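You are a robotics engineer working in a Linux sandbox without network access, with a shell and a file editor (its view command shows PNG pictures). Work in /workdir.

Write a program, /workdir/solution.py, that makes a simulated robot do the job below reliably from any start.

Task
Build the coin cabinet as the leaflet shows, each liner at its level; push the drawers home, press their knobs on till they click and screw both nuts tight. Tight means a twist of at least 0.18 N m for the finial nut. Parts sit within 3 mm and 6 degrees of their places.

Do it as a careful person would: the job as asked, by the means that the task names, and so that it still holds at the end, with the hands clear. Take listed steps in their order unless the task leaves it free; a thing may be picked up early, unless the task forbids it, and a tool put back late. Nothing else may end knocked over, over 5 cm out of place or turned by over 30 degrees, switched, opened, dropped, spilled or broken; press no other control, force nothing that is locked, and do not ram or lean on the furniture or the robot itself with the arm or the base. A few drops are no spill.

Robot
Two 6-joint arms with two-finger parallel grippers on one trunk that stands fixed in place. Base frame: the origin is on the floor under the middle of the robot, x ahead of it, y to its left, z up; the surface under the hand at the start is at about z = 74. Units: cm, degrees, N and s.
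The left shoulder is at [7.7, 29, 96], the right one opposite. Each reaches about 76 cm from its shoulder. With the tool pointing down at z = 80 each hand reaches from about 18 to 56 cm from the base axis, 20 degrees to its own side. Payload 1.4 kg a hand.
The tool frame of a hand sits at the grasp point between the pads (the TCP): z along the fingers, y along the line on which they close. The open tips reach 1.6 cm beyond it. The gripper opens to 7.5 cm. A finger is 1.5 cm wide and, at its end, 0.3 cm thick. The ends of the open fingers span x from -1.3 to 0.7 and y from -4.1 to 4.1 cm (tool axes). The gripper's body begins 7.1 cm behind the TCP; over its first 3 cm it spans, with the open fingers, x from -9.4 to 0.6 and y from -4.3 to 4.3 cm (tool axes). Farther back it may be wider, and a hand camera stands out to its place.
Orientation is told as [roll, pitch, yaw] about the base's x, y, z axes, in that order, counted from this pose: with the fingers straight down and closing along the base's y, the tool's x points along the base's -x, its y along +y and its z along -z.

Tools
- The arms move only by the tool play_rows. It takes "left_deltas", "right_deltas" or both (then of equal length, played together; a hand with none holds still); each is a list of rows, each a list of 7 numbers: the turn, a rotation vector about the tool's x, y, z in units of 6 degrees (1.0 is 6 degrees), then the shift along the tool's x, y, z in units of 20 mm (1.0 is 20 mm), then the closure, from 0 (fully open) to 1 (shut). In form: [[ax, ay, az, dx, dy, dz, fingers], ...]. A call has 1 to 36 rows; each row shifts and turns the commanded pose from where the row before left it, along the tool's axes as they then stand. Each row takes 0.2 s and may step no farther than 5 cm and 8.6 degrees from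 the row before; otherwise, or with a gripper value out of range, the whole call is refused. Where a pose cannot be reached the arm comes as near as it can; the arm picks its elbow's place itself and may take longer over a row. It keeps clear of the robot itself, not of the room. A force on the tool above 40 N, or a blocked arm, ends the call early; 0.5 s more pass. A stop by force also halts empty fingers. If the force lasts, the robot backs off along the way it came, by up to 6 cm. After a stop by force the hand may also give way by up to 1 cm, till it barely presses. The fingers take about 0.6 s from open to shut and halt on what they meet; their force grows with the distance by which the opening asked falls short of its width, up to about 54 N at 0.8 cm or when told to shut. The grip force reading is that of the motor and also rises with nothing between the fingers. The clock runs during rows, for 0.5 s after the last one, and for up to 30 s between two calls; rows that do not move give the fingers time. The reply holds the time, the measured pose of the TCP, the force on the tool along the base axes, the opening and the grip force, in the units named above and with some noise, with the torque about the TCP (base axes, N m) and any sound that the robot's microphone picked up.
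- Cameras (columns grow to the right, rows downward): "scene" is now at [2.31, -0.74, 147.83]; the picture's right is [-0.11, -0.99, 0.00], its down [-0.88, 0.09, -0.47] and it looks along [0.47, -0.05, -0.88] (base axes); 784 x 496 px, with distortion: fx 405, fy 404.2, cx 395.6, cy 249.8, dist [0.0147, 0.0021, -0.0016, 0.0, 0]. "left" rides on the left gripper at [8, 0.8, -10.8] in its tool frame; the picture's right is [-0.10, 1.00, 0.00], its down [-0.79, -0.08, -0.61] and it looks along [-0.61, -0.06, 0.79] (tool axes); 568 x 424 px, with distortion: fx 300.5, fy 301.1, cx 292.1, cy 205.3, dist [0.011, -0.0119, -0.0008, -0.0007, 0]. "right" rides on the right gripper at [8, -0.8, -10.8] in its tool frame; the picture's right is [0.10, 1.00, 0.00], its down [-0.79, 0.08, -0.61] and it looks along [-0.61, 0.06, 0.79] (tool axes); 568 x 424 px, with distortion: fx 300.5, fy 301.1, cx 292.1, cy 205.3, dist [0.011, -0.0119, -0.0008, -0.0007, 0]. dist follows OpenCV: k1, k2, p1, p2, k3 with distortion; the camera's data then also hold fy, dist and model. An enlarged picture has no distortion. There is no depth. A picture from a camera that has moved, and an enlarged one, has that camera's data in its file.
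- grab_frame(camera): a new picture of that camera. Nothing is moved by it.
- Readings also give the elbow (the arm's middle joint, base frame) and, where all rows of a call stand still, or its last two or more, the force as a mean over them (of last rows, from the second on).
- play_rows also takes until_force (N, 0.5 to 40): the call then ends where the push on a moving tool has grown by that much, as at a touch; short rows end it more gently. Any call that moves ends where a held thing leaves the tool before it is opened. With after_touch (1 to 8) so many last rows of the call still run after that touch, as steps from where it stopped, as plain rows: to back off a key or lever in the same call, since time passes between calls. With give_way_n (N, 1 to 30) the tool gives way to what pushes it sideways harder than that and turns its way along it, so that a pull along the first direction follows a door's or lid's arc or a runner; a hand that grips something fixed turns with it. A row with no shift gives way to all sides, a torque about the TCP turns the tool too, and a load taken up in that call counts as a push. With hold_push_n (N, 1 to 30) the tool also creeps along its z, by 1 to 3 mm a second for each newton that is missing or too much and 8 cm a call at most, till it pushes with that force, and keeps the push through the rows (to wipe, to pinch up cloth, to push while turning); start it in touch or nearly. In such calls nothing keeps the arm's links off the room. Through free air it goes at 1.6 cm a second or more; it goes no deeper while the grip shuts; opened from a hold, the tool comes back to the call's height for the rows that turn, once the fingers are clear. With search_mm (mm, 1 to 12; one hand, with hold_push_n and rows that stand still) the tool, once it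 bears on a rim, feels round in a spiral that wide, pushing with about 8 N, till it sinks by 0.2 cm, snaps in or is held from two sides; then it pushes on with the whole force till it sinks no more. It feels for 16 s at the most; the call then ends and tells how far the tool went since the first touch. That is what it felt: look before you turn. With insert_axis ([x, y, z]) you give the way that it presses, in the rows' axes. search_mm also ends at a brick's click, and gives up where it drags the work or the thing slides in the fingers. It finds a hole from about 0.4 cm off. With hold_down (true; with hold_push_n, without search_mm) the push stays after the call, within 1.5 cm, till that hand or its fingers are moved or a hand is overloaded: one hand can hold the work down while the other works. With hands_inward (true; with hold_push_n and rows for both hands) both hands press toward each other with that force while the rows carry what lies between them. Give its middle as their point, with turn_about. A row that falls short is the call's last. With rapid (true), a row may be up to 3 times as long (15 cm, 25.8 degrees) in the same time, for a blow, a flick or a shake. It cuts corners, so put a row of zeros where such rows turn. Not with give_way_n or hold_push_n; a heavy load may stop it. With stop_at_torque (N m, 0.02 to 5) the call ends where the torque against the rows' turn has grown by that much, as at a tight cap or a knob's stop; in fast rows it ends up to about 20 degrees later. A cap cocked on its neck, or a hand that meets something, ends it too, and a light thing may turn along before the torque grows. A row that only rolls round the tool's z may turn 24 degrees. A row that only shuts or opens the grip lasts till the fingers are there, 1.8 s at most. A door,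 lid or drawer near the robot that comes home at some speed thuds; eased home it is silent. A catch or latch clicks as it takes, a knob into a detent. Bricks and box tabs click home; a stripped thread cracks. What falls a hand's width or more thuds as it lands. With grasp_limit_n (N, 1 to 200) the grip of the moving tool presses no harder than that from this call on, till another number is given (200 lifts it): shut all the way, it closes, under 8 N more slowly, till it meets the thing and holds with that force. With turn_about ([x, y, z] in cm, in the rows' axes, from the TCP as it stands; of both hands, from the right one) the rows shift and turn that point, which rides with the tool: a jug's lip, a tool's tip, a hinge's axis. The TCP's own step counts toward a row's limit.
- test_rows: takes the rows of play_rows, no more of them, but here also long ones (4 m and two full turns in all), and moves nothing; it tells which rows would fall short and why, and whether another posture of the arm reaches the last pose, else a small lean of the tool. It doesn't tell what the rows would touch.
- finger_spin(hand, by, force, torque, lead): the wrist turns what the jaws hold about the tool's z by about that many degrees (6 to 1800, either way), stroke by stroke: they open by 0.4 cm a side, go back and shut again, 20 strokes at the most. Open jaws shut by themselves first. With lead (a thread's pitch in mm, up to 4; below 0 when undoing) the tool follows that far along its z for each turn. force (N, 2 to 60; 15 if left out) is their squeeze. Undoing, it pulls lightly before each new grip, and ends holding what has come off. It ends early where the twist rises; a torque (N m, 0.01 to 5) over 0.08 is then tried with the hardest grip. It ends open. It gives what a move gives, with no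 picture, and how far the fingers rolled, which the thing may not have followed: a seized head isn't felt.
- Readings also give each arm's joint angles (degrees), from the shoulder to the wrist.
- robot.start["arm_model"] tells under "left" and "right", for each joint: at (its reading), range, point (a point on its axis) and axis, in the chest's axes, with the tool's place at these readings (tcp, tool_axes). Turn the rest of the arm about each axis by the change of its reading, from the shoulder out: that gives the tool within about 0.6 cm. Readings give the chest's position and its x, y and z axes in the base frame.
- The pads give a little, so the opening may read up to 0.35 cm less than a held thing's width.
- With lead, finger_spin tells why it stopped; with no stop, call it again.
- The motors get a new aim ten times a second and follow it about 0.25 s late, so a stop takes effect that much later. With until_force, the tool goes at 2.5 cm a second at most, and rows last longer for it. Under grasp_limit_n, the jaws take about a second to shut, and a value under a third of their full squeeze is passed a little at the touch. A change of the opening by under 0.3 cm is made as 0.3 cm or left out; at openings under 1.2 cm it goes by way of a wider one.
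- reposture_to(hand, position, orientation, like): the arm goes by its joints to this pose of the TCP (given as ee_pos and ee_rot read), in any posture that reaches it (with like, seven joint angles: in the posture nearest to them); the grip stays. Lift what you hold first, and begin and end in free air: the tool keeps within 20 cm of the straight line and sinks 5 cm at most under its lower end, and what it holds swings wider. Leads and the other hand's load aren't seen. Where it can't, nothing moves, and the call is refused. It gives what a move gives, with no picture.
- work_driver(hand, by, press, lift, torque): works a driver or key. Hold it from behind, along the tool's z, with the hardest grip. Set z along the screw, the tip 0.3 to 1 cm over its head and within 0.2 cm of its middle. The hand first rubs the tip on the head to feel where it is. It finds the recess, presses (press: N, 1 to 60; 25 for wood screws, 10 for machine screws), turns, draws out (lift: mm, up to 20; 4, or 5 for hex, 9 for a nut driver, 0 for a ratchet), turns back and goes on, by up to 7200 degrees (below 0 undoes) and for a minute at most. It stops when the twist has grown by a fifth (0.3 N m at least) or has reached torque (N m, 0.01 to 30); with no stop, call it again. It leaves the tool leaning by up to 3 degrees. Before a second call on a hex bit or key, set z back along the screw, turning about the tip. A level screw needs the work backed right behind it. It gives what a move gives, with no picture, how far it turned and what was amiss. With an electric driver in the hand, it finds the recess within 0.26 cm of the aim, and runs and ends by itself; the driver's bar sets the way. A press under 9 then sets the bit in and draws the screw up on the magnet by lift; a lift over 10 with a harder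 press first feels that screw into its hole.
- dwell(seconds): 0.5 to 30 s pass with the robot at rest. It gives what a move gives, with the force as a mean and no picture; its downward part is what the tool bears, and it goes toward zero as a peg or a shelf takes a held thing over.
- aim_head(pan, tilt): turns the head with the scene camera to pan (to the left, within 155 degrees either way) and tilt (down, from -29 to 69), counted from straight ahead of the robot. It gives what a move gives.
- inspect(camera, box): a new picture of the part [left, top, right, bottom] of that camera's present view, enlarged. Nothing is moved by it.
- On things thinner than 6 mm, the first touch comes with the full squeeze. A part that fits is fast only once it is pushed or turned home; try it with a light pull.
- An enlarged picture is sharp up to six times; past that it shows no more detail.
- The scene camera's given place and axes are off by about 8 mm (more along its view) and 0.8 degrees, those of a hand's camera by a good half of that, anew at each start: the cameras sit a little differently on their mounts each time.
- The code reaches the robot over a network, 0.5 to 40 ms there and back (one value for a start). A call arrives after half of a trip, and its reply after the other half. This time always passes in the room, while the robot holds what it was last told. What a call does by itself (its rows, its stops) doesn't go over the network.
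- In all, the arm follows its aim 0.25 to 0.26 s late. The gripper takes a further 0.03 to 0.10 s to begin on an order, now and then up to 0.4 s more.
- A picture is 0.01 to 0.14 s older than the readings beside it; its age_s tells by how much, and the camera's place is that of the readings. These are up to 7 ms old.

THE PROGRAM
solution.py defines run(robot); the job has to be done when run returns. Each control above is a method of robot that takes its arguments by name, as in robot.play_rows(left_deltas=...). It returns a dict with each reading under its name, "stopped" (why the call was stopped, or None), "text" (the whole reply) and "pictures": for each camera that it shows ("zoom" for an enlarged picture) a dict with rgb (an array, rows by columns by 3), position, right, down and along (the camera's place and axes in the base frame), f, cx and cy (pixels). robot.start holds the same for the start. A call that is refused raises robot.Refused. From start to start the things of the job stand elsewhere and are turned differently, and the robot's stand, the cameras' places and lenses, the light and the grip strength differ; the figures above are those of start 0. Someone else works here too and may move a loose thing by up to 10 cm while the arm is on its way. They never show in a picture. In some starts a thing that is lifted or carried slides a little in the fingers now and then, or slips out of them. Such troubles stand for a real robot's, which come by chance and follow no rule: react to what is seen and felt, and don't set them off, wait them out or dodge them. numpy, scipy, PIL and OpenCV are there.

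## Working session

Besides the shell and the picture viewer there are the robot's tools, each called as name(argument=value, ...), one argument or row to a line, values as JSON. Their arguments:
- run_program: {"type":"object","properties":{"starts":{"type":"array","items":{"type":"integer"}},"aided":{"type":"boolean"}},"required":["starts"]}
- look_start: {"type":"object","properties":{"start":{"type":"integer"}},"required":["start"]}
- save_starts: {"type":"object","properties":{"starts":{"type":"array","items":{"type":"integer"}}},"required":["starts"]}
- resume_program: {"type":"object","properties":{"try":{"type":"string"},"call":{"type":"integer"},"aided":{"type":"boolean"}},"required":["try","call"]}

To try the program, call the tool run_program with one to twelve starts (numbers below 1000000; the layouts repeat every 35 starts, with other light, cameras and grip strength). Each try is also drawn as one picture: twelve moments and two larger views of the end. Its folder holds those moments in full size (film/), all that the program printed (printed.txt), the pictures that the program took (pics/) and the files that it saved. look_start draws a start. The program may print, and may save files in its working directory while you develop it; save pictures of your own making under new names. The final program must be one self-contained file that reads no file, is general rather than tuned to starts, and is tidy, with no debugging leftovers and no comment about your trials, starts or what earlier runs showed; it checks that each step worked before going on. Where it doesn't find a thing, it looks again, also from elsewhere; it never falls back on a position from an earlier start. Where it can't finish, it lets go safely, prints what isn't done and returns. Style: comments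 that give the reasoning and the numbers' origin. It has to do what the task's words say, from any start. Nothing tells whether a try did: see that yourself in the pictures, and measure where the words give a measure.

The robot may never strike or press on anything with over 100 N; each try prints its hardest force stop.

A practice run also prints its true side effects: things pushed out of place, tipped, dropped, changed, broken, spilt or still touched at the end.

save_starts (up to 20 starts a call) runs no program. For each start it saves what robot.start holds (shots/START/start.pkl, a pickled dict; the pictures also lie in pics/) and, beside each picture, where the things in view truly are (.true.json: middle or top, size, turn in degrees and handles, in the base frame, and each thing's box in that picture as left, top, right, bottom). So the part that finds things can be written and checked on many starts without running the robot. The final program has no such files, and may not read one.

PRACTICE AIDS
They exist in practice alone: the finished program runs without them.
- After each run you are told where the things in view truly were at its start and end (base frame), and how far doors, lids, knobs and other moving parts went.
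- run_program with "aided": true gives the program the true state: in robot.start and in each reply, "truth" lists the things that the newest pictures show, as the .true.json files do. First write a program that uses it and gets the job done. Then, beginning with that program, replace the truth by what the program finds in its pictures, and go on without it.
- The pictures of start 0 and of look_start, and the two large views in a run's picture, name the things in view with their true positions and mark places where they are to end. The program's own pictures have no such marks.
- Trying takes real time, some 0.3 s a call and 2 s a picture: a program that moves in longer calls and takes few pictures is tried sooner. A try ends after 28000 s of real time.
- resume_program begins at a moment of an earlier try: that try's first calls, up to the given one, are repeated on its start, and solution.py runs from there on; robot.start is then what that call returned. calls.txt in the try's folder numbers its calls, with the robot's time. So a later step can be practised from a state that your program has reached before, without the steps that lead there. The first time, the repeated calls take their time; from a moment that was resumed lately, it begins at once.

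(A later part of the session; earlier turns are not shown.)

```bash
cd /workdir; cat src/g_arm.py src/i_grips.py
```

```text
# ---------------------------------------------------------------------------
# Driving an arm
# ---------------------------------------------------------------------------
TIPS = ((0, 0, FINGERTIP), (0, 0, -2), (-2, 0, 0))      # points that span the pads


class Trouble(Exception):
    """Something did not go as planned; the step may be tried again."""


def finger_outline():
    """The edges of the open fingers that the hand's own camera sees against the room."""
    s = Shape()
    s.step = 0.1
    inner = [(-3.933, 0, -3), (-2.987, 0, -1.5), (-2.06, 0, 0), (-0.652, 0, 1.6), (0.519, 0, 1.6)]
    outer = [(0.519 + 0.046 * (FINGERTIP - z), y, z) for z, y in
             ((1.6, 0.203), (0.3, 0.412), (-1, 0.557), (-2.3, 0.981), (-3.6, 1.481), (-4.9, 1.949))]
    for hand, chain in itertools.product(both(1), (inner, outer)):
        points = (np.array(chain) + (0, 3.805, 0)) * (1, hand, 1)
            s.edge(a, b)
    return s


def read_pose(reply, name):
    R = Rotation.from_euler('xyz', reply[name + '_ee_rot'], degrees=True).as_matrix()
    return pose(reply[name + '_ee_pos'], R @ np.diag([-1.0, 1, -1]))


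class Arm(Limb):
    # N m for each degree by which a joint is held off its aim, from pressing on the table.
    STIFFNESS = np.array([5.0, 6.0, 5.0, 0.5, 0.32, 0.19])

    def __init__(self, robot, name, side):
        super().__init__(side)
        self.robot, self.name, self.closure = robot, name, 0.0
        self.held, self.grip, self.heard = None, None, ''
        self.tool = Body(name + ' hand')
        self.q = self.aim = posture(read_pose(robot.start, name), self.base)[0]
        self.read(robot.start)
        # The camera's true place on the hand shows in where it sees the fingers.
        picture = robot.start['pictures'][name]
        self.camera = Body(name + ' camera', None, inv(read_pose(robot.start, name)) @ camera_pose(picture),
                           spread(0.5, 0.5), self.tool)
        dark = np.clip(picture['rgb'].max(2, keepdims=True), 55, 120).repeat(3, 2)
        fit([View({**picture, 'rgb': dark}, self.camera)], [Body('fingers', finger_outline(), parent=self.tool)],
            [self.camera], [])

    def read(self, reply):
        q = posture(read_pose(reply, self.name), self.base)[0]
        kept = np.r_[np.ones(12), np.full(6, math.exp(-np.abs(q - self.q) @ JOINT_REACH / 40))]
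        self.errors = self.errors * kept
        self.doubt = self.doubt * np.outer(kept, kept) + np.diag((1 - kept ** 2) * np.r_[np.zeros(12), self.DRIFT ** 2])
        self.q, self.opening = q, reply[self.name + '_opening']
        self.force = np.array(reply.get(self.name + '_mean force', reply[self.name + '_wrist_force']))
        self.torque = np.array(reply[self.name + '_torque'])
        self.tool.T = self.forward(q)[1]

    def expect(self):
        """Make ready for a fit: how unsure the hand's pose is. Returns its slopes by the errors."""
        T = self.tool.T = self.forward(self.q)[1]
        J = np.array([gap(self.forward(self.q, self.errors + 1e-4 * e)[1], T) for e in np.eye(18)]).T / 1e-4
        self.doubt[12:, 12:] += np.diag((0.25 * self.DRIFT) ** 2)
        self.tool.cov = J @ self.doubt @ J.T
        return J

    def learn(self, J):
        """Carry the pose that a fit found for the hand over into the errors (a Kalman step)."""
        gain = self.doubt @ J.T @ np.linalg.inv(self.tool.cov)
        self.errors = self.errors + gain @ gap(self.tool.T, self.forward(self.q)[1])
        self.doubt = self.doubt - gain @ (self.tool.cov - self.tool.found_cov) @ gain.T
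        self.tool.T = self.forward(self.q)[1]

    def view(self, points=None):
        """A picture from the hand's camera, enlarged round the points if there are any."""
        if points is None:
            view = self.wide = View(self.robot.grab_frame(camera=self.name)['pictures'][self.name], self.camera)
        else:
            view = enlarged(self.robot, self.name, self.wide, points)
        solids = [corners((-9.4, -4.5, -8.5), (1.1, 4.5, -6.5))]
        for hand, pair in itertools.product(both(1), zip(FINGER, FINGER[1:])):
            solids.append([(x, hand * (self.opening / 2 + y), z) for z, lo, hi, t in pair for x in (lo, hi) for y in (0, t)])
        for solid in solids:
            view.cover(at(self.tool.T, solid))
        view.usable = cv2.erode(view.usable, np.ones((5, 5)))
        view.cover_balls(*self.other.balls())
        return view

    def rows(self, aims):
        T = skeleton(np.vstack([self.aim, aims]), self.base)[1]
        steps = [inv(A) @ B for A, B in zip(T, T[1:])]
        self.aim = np.array(aims[-1])
        return [[float(v) for v in (*np.degrees(rotvec(D)) / 6, *D[:3, 3] / 2, self.closure)] for D in steps]

    def holds(self):
        """Whether the fingers are still as far apart as the held part is wide; the pads give by up to 0.35 cm."""
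        return self.held is not None and self.opening > max(self.grip.width - 0.4, self.grip.width / 3)

    def heed(self, reply):
        """Take in the readings after a move. Returns why it was stopped, if it was."""
        self.read(reply)
        self.other.read(reply)
        self.heard += str(reply.get('heard', ''))
        # A row that is out of reach also ends the call.
        stopped = reply['stopped'] or next((f'fell short in {why}' for key, why in reply.items() if 'out of reach' in key), None)
        if stopped:
            self.aim = self.q
            self.shyness += 0.5 * ("robot's body" in stopped)
        return stopped

    def play(self, aims, **options):
        """Run through the aims, one a row. A stop is trouble, unless the held part has only shifted in the fingers."""
        while len(aims):
            stopped, done = self.heed(self.robot.play_rows(**{self.name + '_deltas': self.rows(aims[:36])}, **options)), 36
            if stopped:
                row = re.search(r'row (\d+).*left the tool', stopped)
                if not (row and self.holds()):
                    raise Trouble(f'the {self.name} arm {stopped}')
                done = int(row[1])
            aims = np.vstack([self.paced([aims[done - 1]], 6), *aims[done:]]) if stopped else aims[done:]

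    def twist(self, way, torque):
        """Turn through the postures, one a row, from where the hand is. Returns whether the torque grew by so much."""
        self.aim = way[0]
        stopped = self.heed(self.robot.play_rows(**{self.name + '_deltas': self.rows(way[1:])}, stop_at_torque=torque))
        if stopped and 'torque' not in stopped:
            raise Trouble(f'the {self.name} arm {stopped}')
        return bool(stopped)

    def paced(self, way, speed, start=None):
        """Aims, one a row, that run from the present aim through the postures at speed (cm/s)."""
        way = np.vstack([self.aim if start is None else start, way])
        fine = np.vstack([way[:1]] + [np.linspace(a, b, 2 + int(np.abs(b - a).max()))[1:] for a, b in zip(way, way[1:])])
        T = skeleton(fine, self.base)[1]
        shift = np.linalg.norm(np.diff(T[:, :3, 3], axis=0), axis=1)
        angle = np.degrees(Rotation.from_matrix(T[1:, :3, :3] @ np.swapaxes(T[:-1, :3, :3], 1, 2)).magnitude())
        # A row lasts 0.2 s and may turn by 8.6 degrees. The first and last rows are shorter.
        clock = np.r_[0, np.cumsum(np.maximum(shift / (0.2 * speed), angle / min(8, speed)) + 1e-9)]
        for n in itertools.count(1):
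            share = np.minimum(1, np.minimum(np.arange(1, n + 1), np.arange(n, 0, -1)) / 2.5)
            if share.sum() >= clock[-1]:
                times = np.cumsum(share) * clock[-1] / share.sum()
                return np.array([np.interp(times, clock, joint) for joint in fine.T]).T

    def follow(self, way, speed=18):
        """Run through the postures in free air, slowing down at each so as not to cut its corner."""
        # At rest in free air a joint stays within its friction of the aim; if not, the aim is misjudged.
        if np.any(np.abs(self.aim - self.q) > (0.7, 0.9, 0.9, 1.5, 1.5, 1.5)):
            self.aim = self.q
        aims = np.vstack([self.aim] + [self.paced([b], speed, a) for a, b in zip([self.aim, *way], way)])
        try:
            self.play(aims[1:])
        except Trouble:
            # The way that it came is known to be free.
            k = (np.abs(aims - self.q) @ JOINT_REACH).argmin()
            if k > 1 and (self.holds() or not self.held):
                self.play(self.paced(aims[max(k - 4, 0):k - 1][::-1], 6))
            raise

    def relax(self):
        """Take the aim back to where the arm is, so that it presses on nothing."""
        self.play(self.paced([self.q], 6))

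    def reach(self, poses):
        q, slack = self.backward(np.array(poses))
        if np.min(slack) < -1:
            raise Trouble(f'the {self.name} arm cannot reach there')
        return q

    def slide(self, T, speed=6):
        """Go straight to the pose, keeping the lag by which the arm now trails its aim."""
        self.play(self.paced(self.reach(line(self.tool.T, T)) + self.aim - self.q, speed))

    def miss(self, T, points):
        """How far the worst of the points (in the tool's frame) lies from where T would put it."""
        return np.linalg.norm(at(T, points) - at(self.tool.T, points), axis=1).max()

    def settle(self, T, points=TIPS, within=0.07, tries=6):
        """Creep onto the pose. The joints stick and slip by a millimetre, so this takes a few goes."""
        if self.miss(T, points) > 5:
            raise Trouble(f'the {self.name} hand is far from where it should be')
        if self.miss(T, points) > 0.5:
            self.slide(T)
        for _ in range(tries):
            if self.miss(T, points) < within:
                break
            self.play(self.paced([self.aim + 0.7 * (self.reach(T) - self.q)], 6))

    def lead(self, force, point):
        """By how much the aim has to lead for the hand to exert the force (N) at a point."""
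        T, local = self.tool.T, at(inv(self.tool.T), point)
        moves = (at_many(self.forward(self.q + 1e-3 * np.eye(6))[1], local) - at(T, local)) / math.radians(1e-3)
        return moves @ force / 100 / self.STIFFNESS

    def softness(self, direction, point):
        """By how many cm the point gives way for each newton along the direction."""
        ahead = self.forward(self.q + self.lead(direction, point))[1]
        return (at(ahead @ inv(self.tool.T), point) - point) @ direction

    def open_to(self, opening, **options):
        self.closure = float(np.clip(1 - opening / FULL_OPENING, 0, 1))
        self.play([self.aim], **options)


def at_many(T, point):
    return T[:, :3, :3] @ point + T[:, :3, 3]


def enlarged(robot, name, view, points):
    """A new picture of that part of the view in which the points lie."""
    pixels = np.clip(view.project(np.asarray(points))[0], 0, view.size)
    middle, span = (pixels.max(0) + pixels.min(0)) / 2, np.ptp(pixels, axis=0)
    # Enlarging stays sharp up to six times.
    half = view.size * np.clip((span / view.size).max() + 0.02, 1 / 6, 1) / 2
    middle = np.clip(middle, half, view.size - half)
    box = [int(c) for c in (*(middle - half), *(middle + half))]
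    return View(robot.inspect(camera=name, box=box)['pictures']['zoom'], view.camera)
# ---------------------------------------------------------------------------
# Ways to hold each part, and the choice of arm, grip and, if need be, a place to change grip
# ---------------------------------------------------------------------------
SPARE = 0.4         # the least gap between an opened finger and the part
PANELS = {'left side': 1.2, 'right side': 1.2, 'back': 3.0, 'board': 1.8}    # cm that clear their holders


class Grip:
    """The tool's pose in a part's frame, the width between the fingers, and how much it is disliked.

    back is how far the hand draws back along its fingers to be well clear of the part. A grip that is
    not firm will do to move a part, but not to fit it.
    """

    def __init__(self, T, width, cost, back=2.8, firm=True):
        self.T, self.width, self.cost, self.back, self.firm = T, width, cost, back, firm


def drawn_back(T, distance):
    """One tool pose or many, drawn back along the fingers."""
    return shifted(T, -np.asarray(distance)[..., None] * T[..., :3, 2])


def pinches(tips, across, tilts, width, cost=0.0, down=-EZ, firm=True):
    """Grips that close along across and reach down to one of the tips, leaning by the tilts."""
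    grips = []
    for tip, tilt, y in itertools.product(tips, tilts, (across, -across)):
        z = rot(across, tilt) @ down
        # A leaning finger reaches the tip with its lower corner, 0.72 cm from its middle.
        end = tip + 0.72 * np.clip(tilt / 30, -1, 1) * np.cross(across, z)
        T = pose(end - FINGERTIP * z, np.c_[np.cross(y, z), y, z])
        grips.append(Grip(T, width, cost + 0.3 * (tilt / 60) ** 2, firm=firm))
    return grips


def grip_table():
    leans, fine = range(-75, 76, 15), range(-60, 61, 5)
    # A side is held above its upper rail, the drawer's front above the liner.
    side = pinches([(x, 0, 9.5) for x in (-3.5, -1, 2)], EY, leans, 1.32)
    liner = pinches([(0, 0, 0.85)], EX, leans[1:-1], 0.42) + pinches([(0, 0, 0.85)], EY, leans[1:-1], 2.7, 1, firm=False)
    table = {
        'left side': side, 'right side': side,
        'back': pinches([(0, y, 9.6) for y in (-3, -1.5, 0, 1.5, 3)], EX, fine, 0.5),
        'drawer': [g for y in (-3.7, -2, 0, 2, 3.7) for g in pinches([(0.395, y, 1.15)], EX, leans[1:-1], 0.79, 0.03 * abs(y))]
        + pinches([(9.33, 0, 0.6)], EX, leans[2:-2], 0.48, 0.8)
        + pinches([(x, y, 0.6) for x in (4, 7) for y in both(5.475)], EY, leans[2:-2], 0.51, 0.8),
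        'top': pinches([(-0.83, 0, 1.45)], EX, leans[1:-1], 3.86) + pinches([(-0.83, 0, 1.45)], EY, leans[1:-1], 5.92, 0.1),
        'board': pinches([(0, y, 2.3) for y in (-2.5, 0, 2.5)], EX, fine, 0.6),
        # At the end of its reach the hand lies so flat that its camera leaves only the nut's upper part to hold.
        'nut': pinches([(0, 0, 0.35)], EY, (-45, -30, 0, 30, 45), NUT_WIDTH)
        + pinches([(-0.3, 0, 0.75)], EY, (49, 53), NUT_WIDTH, 1, firm=False)
        # One that has tumbled is taken from whichever side is up.
        + [grip for down in (rot(EY, tilt) @ -EZ for tilt in range(60, 181, 15))
           for grip in pinches([0.8 * EZ + 0.6 * down], EY, (0,), NUT_WIDTH, 1, down, False)],
        # A knob is taken from the side at which it may lie uppermost.
        # One that lies in a tight place may be taken barely below its middle or by its two ends,
        # and one that stands on its head from the side of its pin.
        'knob': pinches([(-0.62, 0, 1.25)], EY, (-15, 0, 15), 1.8, down=-EX)
        + pinches([(-0.62, 0, 1.5)], EY, (-55, -50, -45, -40, -35, -25), 1.8, down=-EX)
        + pinches([(-0.15, 0, 1.0)], EY, (-30, -15, 0, 15, 30), 1.8, 1.5, -EX, False)
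        + pinches([(-0.62, 0, 0.55)] + [(-0.15, y, 0.55) for y in (-0.4, 0, 0.4)], EZ, (0,), 2.5, 2, -EX, False)
        + pinches([(-0.3, 0, 0.9)], EY, (45, 55), 1.8, 1.5, -EX, False),
        **dict.fromkeys(WELL_RADII, liner)}
    backs = np.arange(2.8, 7, 0.5)
    for kind, grips in table.items():
        def room(grip, opening, distances):
            balls = hand_balls(opening)
            T = np.array([drawn_back(grip.T, d) for d in distances])
            return clearance(placed(balls, T), balls[:, 3], [Body(kind, SHAPES[kind])])

        # Drop the grips for which the hand would run into the part itself, or takes long to get clear of it.
        table[kind] = []
        for grip in grips:
            clear = room(grip, 0, backs) > 0.7
            if clear.any() and (kind in ('nut', 'knob') or room(grip, grip.width + 2 * SPARE, (0, 1, 2)).min() > 0.1):
                grip.back = backs[clear.argmax()]
                table[kind].append(grip)
    return table


def hooks(kind):
    """Grips that reach forward over the top edge of an upright panel, to pull it along by."""
    lo, hi = SHAPES[kind].bounds
    grips = []
    for y, tilt, lean, roll, facing in itertools.product(
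            (-2.5, 0, 2.5), (15, 25, 35), (-40, -20, 0, 20, 40), both(90), (0, 180)):
        R = rot(EZ, facing) @ rot(EY, 180 - tilt) @ rot(EZ, roll) @ rot(EY, lean)
        # The pads meet the panel with their tips on one face and at its top edge on the other.
        width = (hi[0] - lo[0]) / math.cos(math.radians(tilt)) + 1.5 * math.sin(math.radians(tilt))
        grips.append(Grip(pose((0, y, hi[2] - 0.8) - 0.8 * R[:, 2], R), width, tilt / 30 + abs(lean) / 60 + abs(y) / 8))
    return grips


def pokes():
    """Ways to touch a face that looks along -x with the shut fingers' tips, in the frame of the point touched."""
    grips = []
    for dip, heading, roll in itertools.product(range(15, 91, 15), range(-45, 46, 15), range(0, 360, 90)):
        R = rot(EZ, heading) @ rot(EY, 90 + dip) @ rot(EZ, roll)
        tips = corners((-0.8, -0.3, FINGERTIP), (0.65, 0.3, FINGERTIP)) @ R.T
        foremost = tips[tips[:, 0] > tips[:, 0].max() - 0.01].mean(0)
        # The hand's camera should be in front of the face, to see it.
        blind = R[0] @ (8, 0, -10.8) - foremost[0] > -2
        grips.append(Grip(pose(-foremost, R), 0, abs(heading) / 40 + 0.3 * (roll % 180 > 0) + 2 * blind))
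    return grips


def spinners():
    """Grips for turning a nut. The grasp point lies beside the wrist's axis, so a small lean keeps the wrist
    more still. The nut lies well inside the pads, since at their straight edge it would be squeezed out."""
    return [pinches([(0, 0, 0.35)], EY, (tilt,), NUT_WIDTH)[0].T @ pose((0.35, 0, 0)) for tilt in (-8, 0, -16, 8)]


def twins(kind):
    """The turns about its own z after which a part of this kind looks the same."""
    count = 24 if kind in ('nut', 'knob') else 2 if kind == 'back' or kind in WELL_RADII else 1
    return [flat_pose(0, 0, 0, 360 * i / count) for i in range(count)]


class Stop:
    """A pose in which a part is taken or left, the way out of it (cm, base axes), and its cost.

    twin is the turn of the part that it stands for; short, at a seat, is how far from home the part is left.
    """

    def __init__(self, T, out, cost=0.0, twin=None, short=None):
        self.T, self.out, self.cost, self.twin, self.short = T, np.asarray(out, float), cost, twin, short


def ease(arm, stops, grips, bodies=None, most=300, wary=False):
    """How well the arm can serve each stop with each grip: 0 at best, -inf if not at all.

    Without bodies only the joints are judged. With them, the most promising pairs are also checked
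    for room: on the way in with the part, and on the way out with opened fingers. The other arm
    is taken to make way, unless wary.
    """
    T = np.array([s.T for s in stops])[:, None] @ np.array([g.T for g in grips])
    out = np.array([s.out for s in stops])[:, None]
    back = np.array([g.back for g in grips])
    keys = [drawn_back(T, back * k) for k in (0, 0.5, 1)] + [shifted(T, out * k) for k in (0.3, 0.65, 1)]
    q, slack = arm.backward(np.stack(keys, 2))
    slack = np.where(np.abs(np.diff(q[:, :, [2, 1, 0, 3, 4, 5]], axis=2)).max((2, 3)) < 45, slack.min(2), -1)
    score = np.where(slack > 1.5, -3 * np.exp(-slack / 5), -np.inf) - np.array([s.cost for s in stops])[:, None]
    score -= 2.5 * arm.unlucky(q).max(2)
    score[np.outer([s.short is not None for s in stops], [not g.firm for g in grips])] = -np.inf
    if bodies is None:
        return score
    # Each grip's best stops come first.
    order = np.argsort((np.argsort(np.argsort(-score, 0), 0) - 0.1 * score).ravel())[:most]
    pairs = np.array(np.unravel_index(order[np.isfinite(score.ravel()[order])], score.shape)).T
    checked = np.full(score.shape, -np.inf)
    widths = np.array([g.width for g in grips])
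    for width in set(widths[pairs[:, 1]]):
        i, j = pairs[widths[pairs[:, 1]] == width].T
        room = arm.room(q[i, j].reshape(-1, 6), bodies, width + 2 * SPARE, wary=wary).reshape(-1, 6).min(1)
        # As a last resort a finger may brush against something.
        least = np.where([grips[k].firm for k in j], 0.05, -0.2)
        checked[i, j] = np.where(room > least, score[i, j] - 2 * np.exp(-np.maximum(room, least) / 0.25), -np.inf)
    return checked


def pick_stops(part):
    out = PANELS.get(part.kind, 2.0) * EZ if part.way_out is None else part.way_out
    return [Stop(part.world @ S, out, twin=S) for S in twins(part.kind)]


def best_grip(arms, stops, grips, bodies, wary=False):
    """The arm and the grip that serve all of the stops best."""
    score = np.array([ease(arm, stops, grips, bodies, 600, wary).sum(0) - [g.cost for g in grips] for arm in arms])
    if not np.isfinite(score.max()):
        raise Trouble('no hand reaches there')
    k, j = np.unravel_index(score.argmax(), score.shape)
    log('GRIP', arms[k].name, score.max(), grips[j].T[:3, 3], 'z', grips[j].T[:3, 2], 'x', grips[j].T[:3, 0])  #DBG
    return arms[k], grips[j]


class Move:
    """One carry: the arm, the grip, and the stops at its two ends."""

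    def __init__(self, arm, grip, start, end, score):
        self.arm, self.grip, self.start, self.end, self.score = arm, grip, start, end, score


def best_move(arms, grips, starts, ends, bodies, spots):
    """The best carry from one of the starts to one of the ends, or the first of two by way of a spot.

    The bodies are in the way; spots() lists free places on the table.
    """
    dislike = np.array([g.cost for g in grips])
    take = {arm: ease(arm, starts, grips, bodies) - dislike for arm in arms}
    leave = {arm: ease(arm, ends, grips, bodies) for arm in arms}
    moves = []
    for arm in arms:
        total = take[arm].max(0) + leave[arm].max(0)
        j = total.argmax()
        moves.append(Move(arm, grips[j], starts[take[arm][:, j].argmax()], ends[leave[arm][:, j].argmax()], total[j]))
    # A change of grip costs about as much as a joint right at its limit.
    detour = 3.0
    if max(m.score for m in moves) < -detour - 1 and (places := spots()):
        def totals(stops, obstacles):
            """Per stop the score of the best pair of carries, and the arm and grip of the first."""
            first, second = np.full((2, len(stops), len(arms), len(grips)), -np.inf)
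            for k, arm in enumerate(arms):
                before, after = take[arm].max(0), leave[arm].max(0) - dislike
                used = np.flatnonzero(np.isfinite(np.maximum(before, after)))
                if len(used):
                    there = ease(arm, stops, [grips[j] for j in used], obstacles, 500)
                    first[:, k, used], second[:, k, used] = before[used] + there, after[used] + there
            first, second = first.reshape(len(stops), -1), second.reshape(len(stops), -1)
            return first.max(1) + second.max(1) - detour, first.argmax(1)

        rough = totals(places, None)[0]
        ranked = [places[i] for i in np.argsort(-rough) if np.isfinite(rough[i])]
        for batch in [ranked[:24]] + [ranked[24 + k::max(8, len(ranked) // 24)] for k in range(8)]:
            if batch:
                total, first = totals(batch, bodies)
                i = total.argmax()
                k, j = divmod(first[i], len(grips))
                moves.append(Move(arms[k], grips[j], starts[take[arms[k]][:, j].argmax()], batch[i], total[i]))
                if total[i] > -detour - 2.5:
                    break
    move = max(moves, key=lambda m: m.score)
    return move if np.isfinite(move.score) else None
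```

```bash
cd /workdir; cat src/h_bench.py
```

```text
# ---------------------------------------------------------------------------
# The bench: what lies where, kept up to date by looking
# ---------------------------------------------------------------------------
class Part(Body):
    way_out = None      # how to draw it out of a seat in which it has stuck
    doubted = False     # a close look has not shown it where it should be

    def __init__(self, kind, name=None):
        super().__init__(name or kind, SHAPES[kind])
        self.kind, self.found = kind, False

    @property
    def middle(self):
        return at(self.world, self.shape.corners.mean(0))


def tilted(kind, x, y, z, yaw, tilt):
    """The pose of a round part that rests on the level z with its middle over (x, y), its lower end swung up toward yaw."""
    heights, radii = SHAPES[kind].profile.T
    middle, R = (heights[0] + heights[-1]) / 2, rot(EY, -tilt)
    return flat_pose(x, y, z + (radii * R[2, 0] - (heights - middle) * R[2, 2]).max(), yaw) @ pose(-middle * R[:, 2], R)


def resting(shift, angle, slant=0.04):
    """The doubt in the pose of a thing that rests on something; slant is that in its height, and its tilt goes with it."""
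    return spread((shift, shift, slant), (7.5 * slant, 7.5 * slant, angle))


# The trays have places for these kinds: the tray, then x, y, z and turn on it.
SIDE_HOLDERS = ('left tray', [(10.0, y, TRAY_HEIGHT, yaw) for y in both(9) for yaw in both(90)])
HOLDERS = {'left side': SIDE_HOLDERS, 'right side': SIDE_HOLDERS, 'back': ('left tray', [(15.2, 0, TRAY_HEIGHT, 0)]),
           'drawer': ('left tray', [(x, y, TRAY_HEIGHT, 0) for x in (-15.97, -3.57) for y in both(7.5)]),
           'top': ('right tray', [(10.8, 7.2, TOP_REST, 0)]), 'board': ('right tray', [(15.25, -9.54, TRAY_HEIGHT, 0)])}
# The tilts at which the round parts come to rest: the bands of their profiles over which their weight lies.
RESTS = {'nut': (0, 90, 122, 146, 164), 'knob': (90, 135, 180)}
KNOWN, ON_TABLE = resting(0.1, 0.4), spread((0.1, 0.1, 0.005), (0.03, 0.03, 0.4))
TABLE_FRONT = -21.0     # the table's front edge, from the trays' middles
SEEN = 0.7      # the share of its visible outline that a part must show to count as being there


class Bench:
    def __init__(self, robot):
        self.robot = robot
        self.arms = self.left, self.right = Arm(robot, 'left', 1), Arm(robot, 'right', -1)
        self.left.other, self.right.other = self.right, self.left
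        self.head, self.wide, self.order = Body('head camera', T=camera_pose(robot.start['pictures']['scene'])), None, None
        self.holders, self.homes, self.between, self.views, self.false_leads = [], {}, None, [], []
        self.trays = {kind: Part(kind) for kind in ('left tray', 'right tray')}
        self.plinth, self.back, self.top, self.board = (Part(kind) for kind in ('plinth', 'back', 'top', 'board'))
        self.sides = [Part('left side'), Part('right side')]
        self.liners = {colour: Part(colour, colour + ' liner') for colour in WELL_RADII}
        self.drawers, self.knobs, self.nuts = ([Part(kind, f'{kind} {i + 1}') for i in range(n)]
                                               for kind, n in (('drawer', 4), ('knob', 4), ('nut', 2)))
        self.parts = [*self.liners.values(), self.top, self.plinth, *self.sides, self.back, *self.drawers,
                      self.board, *self.nuts, *self.knobs]
        self.fixtures = {'table': Body('table', slab((0, 120), both(100), (TABLE_Z - 10, TABLE_Z))),
                         'plate': Body('plate', slab(*PLATE)), 'mast': Body('mast', slab(*MAST))}

    def things(self, *but):
        """All that stands on the table and whose place is known."""
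        return [p for p in [*self.trays.values(), *self.parts] if all(b.found and b not in but for b in p.lineage())]

    def family(self, body):
        """The body and all that is built into it or stands on it."""
        return [body] + [p for p in self.parts if p.found and body in p.lineage()[1:]]

    def obstacles(self, *but):
        return self.things(*but) + list(self.fixtures.values())

    def level_at(self, point):
        """The height of what a thing lies on at this point: a tray or the table."""
        for tray in self.trays.values():
            if tray.found and np.all(np.abs(at(inv(tray.T), point)[:2]) < tray.shape.hi[0, :2]):
                return TABLE_Z + TRAY_HEIGHT
        return TABLE_Z

    def head_view(self, points=None):
        if points is None:
            view = self.wide = View(self.robot.grab_frame(camera='scene')['pictures']['scene'], self.head)
        else:
            view = enlarged(self.robot, 'scene', self.wide, points)
        for arm in self.arms:
            view.cover_balls(*arm.balls())
        view.cover(corners((0, -44, PLATE[2][1]), (PLATE[0][1] + 0.3, 44, PLATE[2][1])))
        return view

    def turn_head(self, pan, tilt):
        """What is known of how the head's camera sits on its mount holds for any turn of the head."""
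        before = camera_pose(self.robot.grab_frame(camera='scene')['pictures']['scene'])
        self.robot.aim_head(pan=pan, tilt=tilt)
        after = camera_pose(self.robot.grab_frame(camera='scene')['pictures']['scene'])
        self.head.T = after @ inv(before) @ self.head.T

    def overview(self):
        """The whole table, and the part within the arms' reach in twelve enlarged pieces."""
        wide = self.head_view()
        pixels = np.clip(wide.project(corners((17, -56, 75), (72, 58, 88)))[0], 0, wide.size)
        columns, rows = (np.linspace(lo, hi, n + 1) for lo, hi, n in zip(pixels.min(0), pixels.max(0), (4, 3)))
        return Overview([wide] + [self.head_view(wide.on_level(corners(lo, hi), TABLE_Z)) for lo, hi in (
            ((columns[i], rows[j]), (columns[i + 1], rows[j + 1])) for i in range(4) for j in range(3))])

    def spot(self, part, starts, overview, doubt=(0.4, 4), enough=SEEN):
        """Fit the part from each of the poses and keep the best fit, if it is good enough.

        With no overview, the last look's pictures serve.
        """
        others, family, best, before = self.things(part), self.family(part), None, part.T
        for T in starts:
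            part.T, part.cov = T, resting(*doubt)
            outline = at(T, part.shape.corners)
            if len({self.level_at(corner) for corner in outline}) > 1:
                # It may lean on a tray's edge.
                part.cov = np.maximum(part.cov, resting(0, 0, 0.3))
            views = self.views
            if overview:
                views = sorted(overview.views[1:] or overview.views, key=lambda v: -v.shows(v.project(outline)[0]).sum())
                views = overview.views[:1] if part in self.trays.values() else views[:2]
            share, count = support(fit(views, family, [part], others + family), family)
            crowded = any(np.linalg.norm(p.middle - part.middle) < 1.4 + 3 * (p.kind == part.kind == 'drawer') for p in others)
            log('   spot', part.name, part.T[:3, 3], round(yaw_of(part.T)), round(share, 2), count, crowded)  #DBG
            if share > enough and count >= 12 and not crowded and (not overview or overview.coloured(part)):
                # Each sample that finds no edge outweighs three that do.
                merit = count * (1 - 3 * (1 - share) / share)
                if best is None or merit > best[0]:
                    best = (merit, part.T)
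                    part.share = share  #DBG
        part.found = best is not None
        part.T, part.cov = best[1] if best else before, part.cov * 0.1 + KNOWN
        return part.found

    def search(self, part, overview):
        """Look for a flat or upright part: first in its holder, then anywhere."""
        near = None
        if part.kind in HOLDERS and self.trays[HOLDERS[part.kind][0]].found:
            tray, places = HOLDERS[part.kind]
            starts = [self.trays[tray].T @ flat_pose(*place) for place in places]
            # The drawers are alike and are numbered as they lie; the sides' holders are compared.
            groups = [[T] for T in starts] if part.kind == 'drawer' else [starts]
            if any(self.spot(part, group, overview, (0.15, 1.5)) for group in groups):
                return True
            near = (starts[0][:3, 3], 32)
        yaws = np.arange(0, 360 if part.kind in ('top', 'drawer') else 180, 5)
        # A liner that has been dropped may lie aslant on other things, by so many cm higher.
        for count, heights in ((4, [0]), (12, [0]), (3 * (part.kind in WELL_RADII), [0.7, 1.5, 2.5, 4])):
            starts = []
            for T, height in itertools.product(overview.guesses(part.kind, TABLE_Z + 0.4 + heights[0], yaws, count, near), heights):
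                # The guess lies right in the picture; slide it along its ray onto what it stands on.
                face = at(T, FACES[part.kind][0] * EZ)
                rise = self.level_at(at(T, part.shape.corners.mean(0))) + height - T[2, 3]
                starts.append(shifted(T, (face - overview.eye) * rise / (face - overview.eye)[2]))
            if part.kind in ('left side', 'right side', 'board'):
                starts += [T @ flat_pose(0, 0, 0, 180) for T in starts]
            if self.spot(part, starts, overview, (0.5, 4, 0.8) if heights[0] else (0.4, 4)):
                return True
        return False

    def attitudes(self, kind, x, y):
        """The poses in which a nut or a knob may have come to rest with its middle over this point."""
        level = self.level_at((x, y, 0))
        holders = [self.trays['right tray'].T @ pose((*place, TRAY_HEIGHT + 0.68)) for place in KNOB_HOLDERS]
        holders = [T for T in holders if math.hypot(T[0, 3] - x, T[1, 3] - y) < 1.6]
        if kind == 'knob' and holders:
            return holders
        return [tilted(kind, x, y, level, yaw, tilt) for tilt in RESTS[kind]
                for yaw in range(0, 360, {0: 360, 90: 15, 180: 360}.get(tilt, 30))]

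    def search_brass(self, overview):
        """Explain the patches of brass by the nuts and knobs that are still missing, the likeliest first."""
        level, missing = TABLE_Z + 1.6, [p for p in self.nuts + self.knobs if not p.found]
        # The floor beyond the table's front edge, the wall and the leaflet may show any colour.
        beyond = Body('beyond', slab((-50, TABLE_FRONT), both(90), (-0.1, 0)), self.between)
        beyond.shape.solid(both(50), (-90, -63), (-0.1, 0))
        beyond.shape.solid((21, 60), both(35), (-0.1, 0))
        mask, leads = overview.brass(level, [p for p in self.things() if p not in self.trays.values()] + [beyond]), []
        while missing and len(leads) < 24:
            _, most, _, (j, i) = cv2.minMaxLoc(cv2.GaussianBlur(mask, (0, 0), 7))
            if most < 0.45:
                break
            ray = np.r_[MAP_CORNER + np.array([i, j]) * MAP_STEP, level] - overview.eye
            point = overview.eye + ray * (self.level_at(overview.eye + ray) + 1.0 - overview.eye[2]) / ray[2]
            probes = [Body(kind, SHAPES[kind], T) for kind in sorted({p.kind for p in missing}) for T in self.attitudes(kind, *point[:2])]
            for probe in probes:
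                # Knobs mostly lie or stand in a holder, and nuts mostly stand.
                odd = probe.T[2, 2] < (0.5 if probe.name == 'nut' else -0.3)
                probe.merit = overview.explain(mask, level, probe) - 0.06 * odd
                probe.merit -= 0.15 * any(np.linalg.norm(point - lead) < 1.5 for lead in self.false_leads)
            leads.append(sorted(probes, key=lambda p: -p.merit))
            log('  brass', point[:2], [(p.name, '%.2f' % p.merit, p.T[:3, 2].round(1)) for p in leads[-1][:3]])  #DBG
            mask[cv2.dilate(overview.silhouette(leads[-1][0], level, np.zeros(2), MAP_SIZE), np.ones((5, 5))) > 0] = 0
            cv2.circle(mask, (j, i), 8, 0, -1)
        for probes in sorted(leads, key=lambda probes: -probes[0].merit):
            probes = [p for p in probes if any(p.name == part.kind and not part.found for part in missing)]
            if probes and probes[0].merit > 0.58:
                best = probes[0]
                part = next(p for p in missing if p.kind == best.name and not p.found)
                self.spot(part, [p.T for p in probes[:5] if p.name == best.name and p.merit > best.merit - 0.04], overview, (0.05, 4), 0.4)

    def calibrate(self, views, seen):
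        """The parts' known sizes and levels tell the true height and tilt of the head's camera."""
        self.head.cov = spread((0.01, 0.01, 1.2), (0.8, 0.8, 0.01))
        for part in seen:
            part.cov = part.cov + spread((1.5, 1.5, 0), (0, 0, 1))
        fit(views, seen, [self.head] + seen, seen, [])
        self.head.cov = spread(0.15, 0.1)
        for part in seen:
            part.cov = KNOWN
        log('calibrated', gap(self.head.T, self.head_given) * (1, 1, 1, 57, 57, 57))  #DBG

    def find_trays(self, overview):
        """The trays, which have to be known first. The liners and the top show where the right one is."""
        kit = [*self.liners.values(), self.top]
        for part in kit:
            foot = TABLE_Z + (TOP_REST if part is self.top else TRAY_HEIGHT)
            part.T = overview.guesses(part.kind, foot, np.arange(0, 360 if part is self.top else 180, 5), 1)[0]
            part.cov = spread((0.3, 0.3, 0.3), (0.5, 0.5, 2))
        for views in (overview.views[:1], overview.views[1:]):
            self.calibrate(views, kit)
        overview = Overview(overview.views)
        near, likely = (np.mean([p.middle for p in kit], 0), 15), self.top.T @ inv(flat_pose(*HOLDERS['top'][1][0]))
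        for tray, riders in zip(reversed(self.trays.values()), ([self.top, self.board], [self.back, *self.drawers])):
            # A tray's own outline is faint, so what it usually holds is fitted with it.
            for i, part in enumerate(riders):
                places = HOLDERS[part.kind][1]
                part.T, part.parent, part.found = flat_pose(*places[i % len(places)]), tray, True
            starts = overview.guesses(tray.kind, TABLE_Z, np.arange(-5, 6), 5, near)
            self.spot(tray, [flat_pose(*likely[:2, 3], TABLE_Z, yaw_of(likely)), *starts], overview, (0.4, 1), 0.35)
            tray.cov = resting(0.4, 1)
            fit(overview.views[1:], [tray, *riders], [tray], [tray, *riders])
            for part in riders:
                part.parent, part.found = None, False
            # The left tray stands level with the right one.
            likely = tray.T @ pose((0, 56.5, 0))
            near = (likely[:3, 3], 5)
        for tray in self.trays.values():
            self.holders.append(Body('holders', Shape(), parent=tray))
            for lo, hi in zip(tray.shape.lo[1:], tray.shape.hi[1:]):
                self.holders[-1].shape.solid(*zip(lo, hi))
        return overview

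    def note_trays(self):
        """Remember where the trays belong. The wall is 34.5 cm to the right of the right one's middle;
        it gets 2.5 cm more, since the wrist is bulkier sideways than its balls."""
        self.homes = {tray: tray.T for tray in self.trays.values()}
        left, right = self.homes.values()
        self.between = nudged(left, gap(right, left) / 2)
        self.fixtures['wall'] = Body('wall', slab(both(70), (-60, -32), (0, 100)), right)

    def read_leaflet(self, overview):
        quad = sheet_corners(overview.views[0], overview.table)
        if quad is None:
            return
        right, left = overview.views[0].on_level(quad[2:], TABLE_Z)
        across = unit(left - right)
        T = pose((left + right) / 2, np.c_[np.cross(across, EZ), across, EZ] @ rot(EY, SHEET_LEAN))
        self.fixtures['leaflet'] = Body('leaflet', slab((-0.8, 8), both(SHEET[0] / 2 + 1), (0, SHEET[1] + 1)), T)
        points = overview.eye + 80 * overview.views[0].rays(quad)
        view = self.head_view(points)
        self.order = liner_order(view, view.project(points)[0])

    def faces_front(self, part, plate, view):
        """Whether brass shows at this point of the part's front; None if that face is out of sight."""
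        point, eye = at(part.world, [plate]), view.camera.world[:3, 3]
        pixel = view.project(point)[0]
        if unit(eye - point[0]) @ part.world[:3, 0] > -0.2 or hidden(point, eye, self.things(part))[0] or not view.shows(pixel)[0]:
            return None
        across = np.linspace(-7, 7, 57)
        blue = log_colour(view.sample(view.rgb, view.project(at(part.world, plate + across[:, None] * EY))[0]))[:, 1]
        # Brass is about 0.55 less blue than the mahogany on both sides of it.
        return np.median(blue[np.abs(across) > 3]) - np.median(blue[np.abs(across) < 1.9]) > 0.2

    def orient_plinth(self):
        """Turn the plinth's frame so that its brass plate is in front. Returns whether that could be seen."""
        view = self.head_view(at(self.plinth.T, corners((-7, -9, 0), (7, 9, 2))))
        for _ in range(2):
            brass = self.faces_front(self.plinth, np.array([-6.68, 0, 0.86]), view)
            if not brass:
                self.plinth.T = self.plinth.T @ flat_pose(0, 0, 0, 180)
            if brass is not None:
                return True
        return False

    def in_sight(self, part, view):
        """Whether most of the part's upper side is in the picture, and behind no arm and no other thing."""
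        lo, hi = (f(at(part.world, part.shape.corners), 0) for f in (np.min, np.max))
        points = lo + (hi - lo) * [(x, y, 1) for x in (0.2, 0.5, 0.8) for y in (0.2, 0.5, 0.8)]
        return np.mean(view.shows(view.project(points)[0]) & ~hidden(points, view.camera.world[:3, 3], self.things(part))) > 0.7

    def find_cabinet(self, overview):
        """Once something stands on the plinth it is looked for as a whole, and stays an obstacle in any case."""
        T = self.plinth.T
        grid = [flat_pose(x, y, 0, yaw) for x in range(-10, 11, 4) for y in range(-10, 11, 4) for yaw in (-20, 0, 20)]
        for starts, doubt in (([T], (0.2, 2)), ([T], (1.2, 8)), ([T @ G for G in grid], (1.5, 8))):
            seen = self.spot(self.plinth, starts, overview if len(starts) == 1 else Overview(overview.views[:1]), doubt)
            self.plinth.found = True
            if seen:
                self.plinth.T = flat_pose(*self.plinth.T[:2, 3], TABLE_Z, yaw_of(self.plinth.T))
                return
        raise Trouble('the cabinet is not seen')

    def survey(self, overview):
        """Check that the loose parts are where they were last seen, and search for those that are not."""
        first = not all(tray.found for tray in self.trays.values())
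        if first:
            self.head_given = self.head.T.copy()  #DBG
            overview = self.find_trays(overview)
        if self.order is None:
            self.read_leaflet(overview)
        for part in self.parts:
            if part is self.plinth and len(self.family(part)) > 1:
                self.find_cabinet(overview)
            elif part.found and part.parent is None and (part.doubted or self.in_sight(part, overview.views[0])):
                part.doubted = False
                if not self.spot(part, [part.T], overview, (0.2, 2), 0.55):
                    self.spot(part, [part.T], overview, (1.2, 8))
        for part in self.parts:
            if not part.found and part.kind in FACES:
                self.search(part, overview)
        if first:
            self.calibrate(overview.views[1:], self.things())
            self.note_trays()
            overview = Overview(overview.views)
        self.search_brass(overview)

    def look(self, arms, focus, head=None, close=None, enough=0.5):
        """Measure the bodies in focus, a dict of their doubts, and the hands' poses with them.

        head and close are points round which the head's and the hands' cameras add an enlarged picture.
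        Returns whether all the bodies were seen about where they were expected.
        """
        self.views = []
        for arm in arms:
            self.views += [arm.view()] + ([] if close is None else [arm.view(close)])
        if head is not None:
            self.views.append(self.head_view(head))
        return self.measure(arms, focus, enough)

    def measure(self, arms, focus, enough=0.5):
        """Lay the shapes over the last pictures one by one, then make one scene of what was matched."""
        dump(self, arms, self.views, focus)  #DBG
        things, middle = self.things(), at(arms[0].tool.T, (-3, 0, 3)) if arms else self.plinth.middle
        # The things around steady the hands' poses. What is built into something else moves with it.
        around = [p for p in things if p not in focus and not isinstance(p.shape, Turned)
                  and all(arm in arms or arm.tool not in p.lineage() for arm in self.arms)]
        around.sort(key=lambda p: box_distance(at(inv(p.world), [middle]), *(b[None] for b in p.shape.bounds))[0, 0])
        # The nearest that show at all are taken, and those that show most in each picture.
        counts = np.array([[Trace(view, p, things, 0).count for p in around] for view in self.views])
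        chosen = [*np.flatnonzero(counts.sum(0) > 10)[:6], *(k for row in counts for k in np.argsort(-row)[:2] if row[k] > 10)]
        around = [around[k] for k in dict.fromkeys(chosen)]
        seen, tools = list(focus) + around, [arm.tool for arm in arms]
        free = list(dict.fromkeys([*tools, *focus, *(p.lineage()[-1] for p in seen), self.head]))
        slopes = [arm.expect() for arm in arms]
        doubts = {body: body.cov for body in focus}
        for body, doubt in focus.items():
            body.cov = doubt
        start, tries = [b.T for b in free], []
        standing = [p for p in seen if p.lineage()[-1] not in tools]
        # A tray's outline is faint and the plinth's is often hidden, so what stands on them counts with them.
        groups = [seen] + [self.family(b) if b is self.plinth or b in self.trays.values() else [b] for b in focus]
        # A search can take one edge of a thin part for the other, so it has to prove itself against none.
        for views, wide in ((self.views, True), (self.views, False), (self.views[::-1], True)):
            set_poses(free, start)
            traces = []
            for view in views:
                eye = view.camera.lineage()[-1]
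                searches = [(standing, [eye])] + [([p for p in seen if b in p.lineage()], [
                    b] + [t for t in tools if t is not eye and t in b.lineage()]) for b in focus]
                for t in fit([view], seen, free, things, searches * wide):
                    t.commit()
                    traces.append(t)
            refine(traces, free, start, (40, 15, 6, 3, 2, 2))
            tries.append((np.array([support(traces, group)[0] for group in groups]), [b.T for b in free]))
            if tries[-1][0].min() > 0.87:
                break
        set_poses(free, max(tries, key=lambda entry: np.log(entry[0] + 0.05).sum())[1])
        traces = fit(self.views, seen, free, things, [], start)
        shares, counts = np.array([support(traces, group) for group in groups]).T
        good = shares[0] > 0.5 and np.all(shares[1:] > enough) and np.all(counts >= 12)
        log(' look', snap(self.views, seen, things), good, [round(float(e[0].mean()), 2) for e in tries], *[f'{a.name} {gap(a.tool.T, T) * (1, 1, 1, 57, 57, 57)}' for a, T in zip(arms, start)], *[f'\n      {b.name} {gap(b.T, start[free.index(b)]) * (1, 1, 1, 57, 57, 57)} ' + ' '.join('%.2f/%d' % support([t for t in traces if t.view is v], [b]) for v in self.views) for b in focus], '|', *['%d' % (100 * support(traces, [p])[0]) for p in around])  #DBG
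        for body, doubt in doubts.items():
            body.cov = doubt if not good else ON_TABLE if body is self.plinth else KNOWN
        if good:
            for arm, J in zip(arms, slopes):
                arm.learn(J)
            # What only helped keeps its height and tilt, which would otherwise wander from look to look.
            for body, T in zip(free, start):
                if body in things and body not in focus:
                    body.T = nudged(T, gap(body.T, T) * (1, 1, 0, 0, 0, 1))
        else:
            set_poses(free, start)
        return good
```

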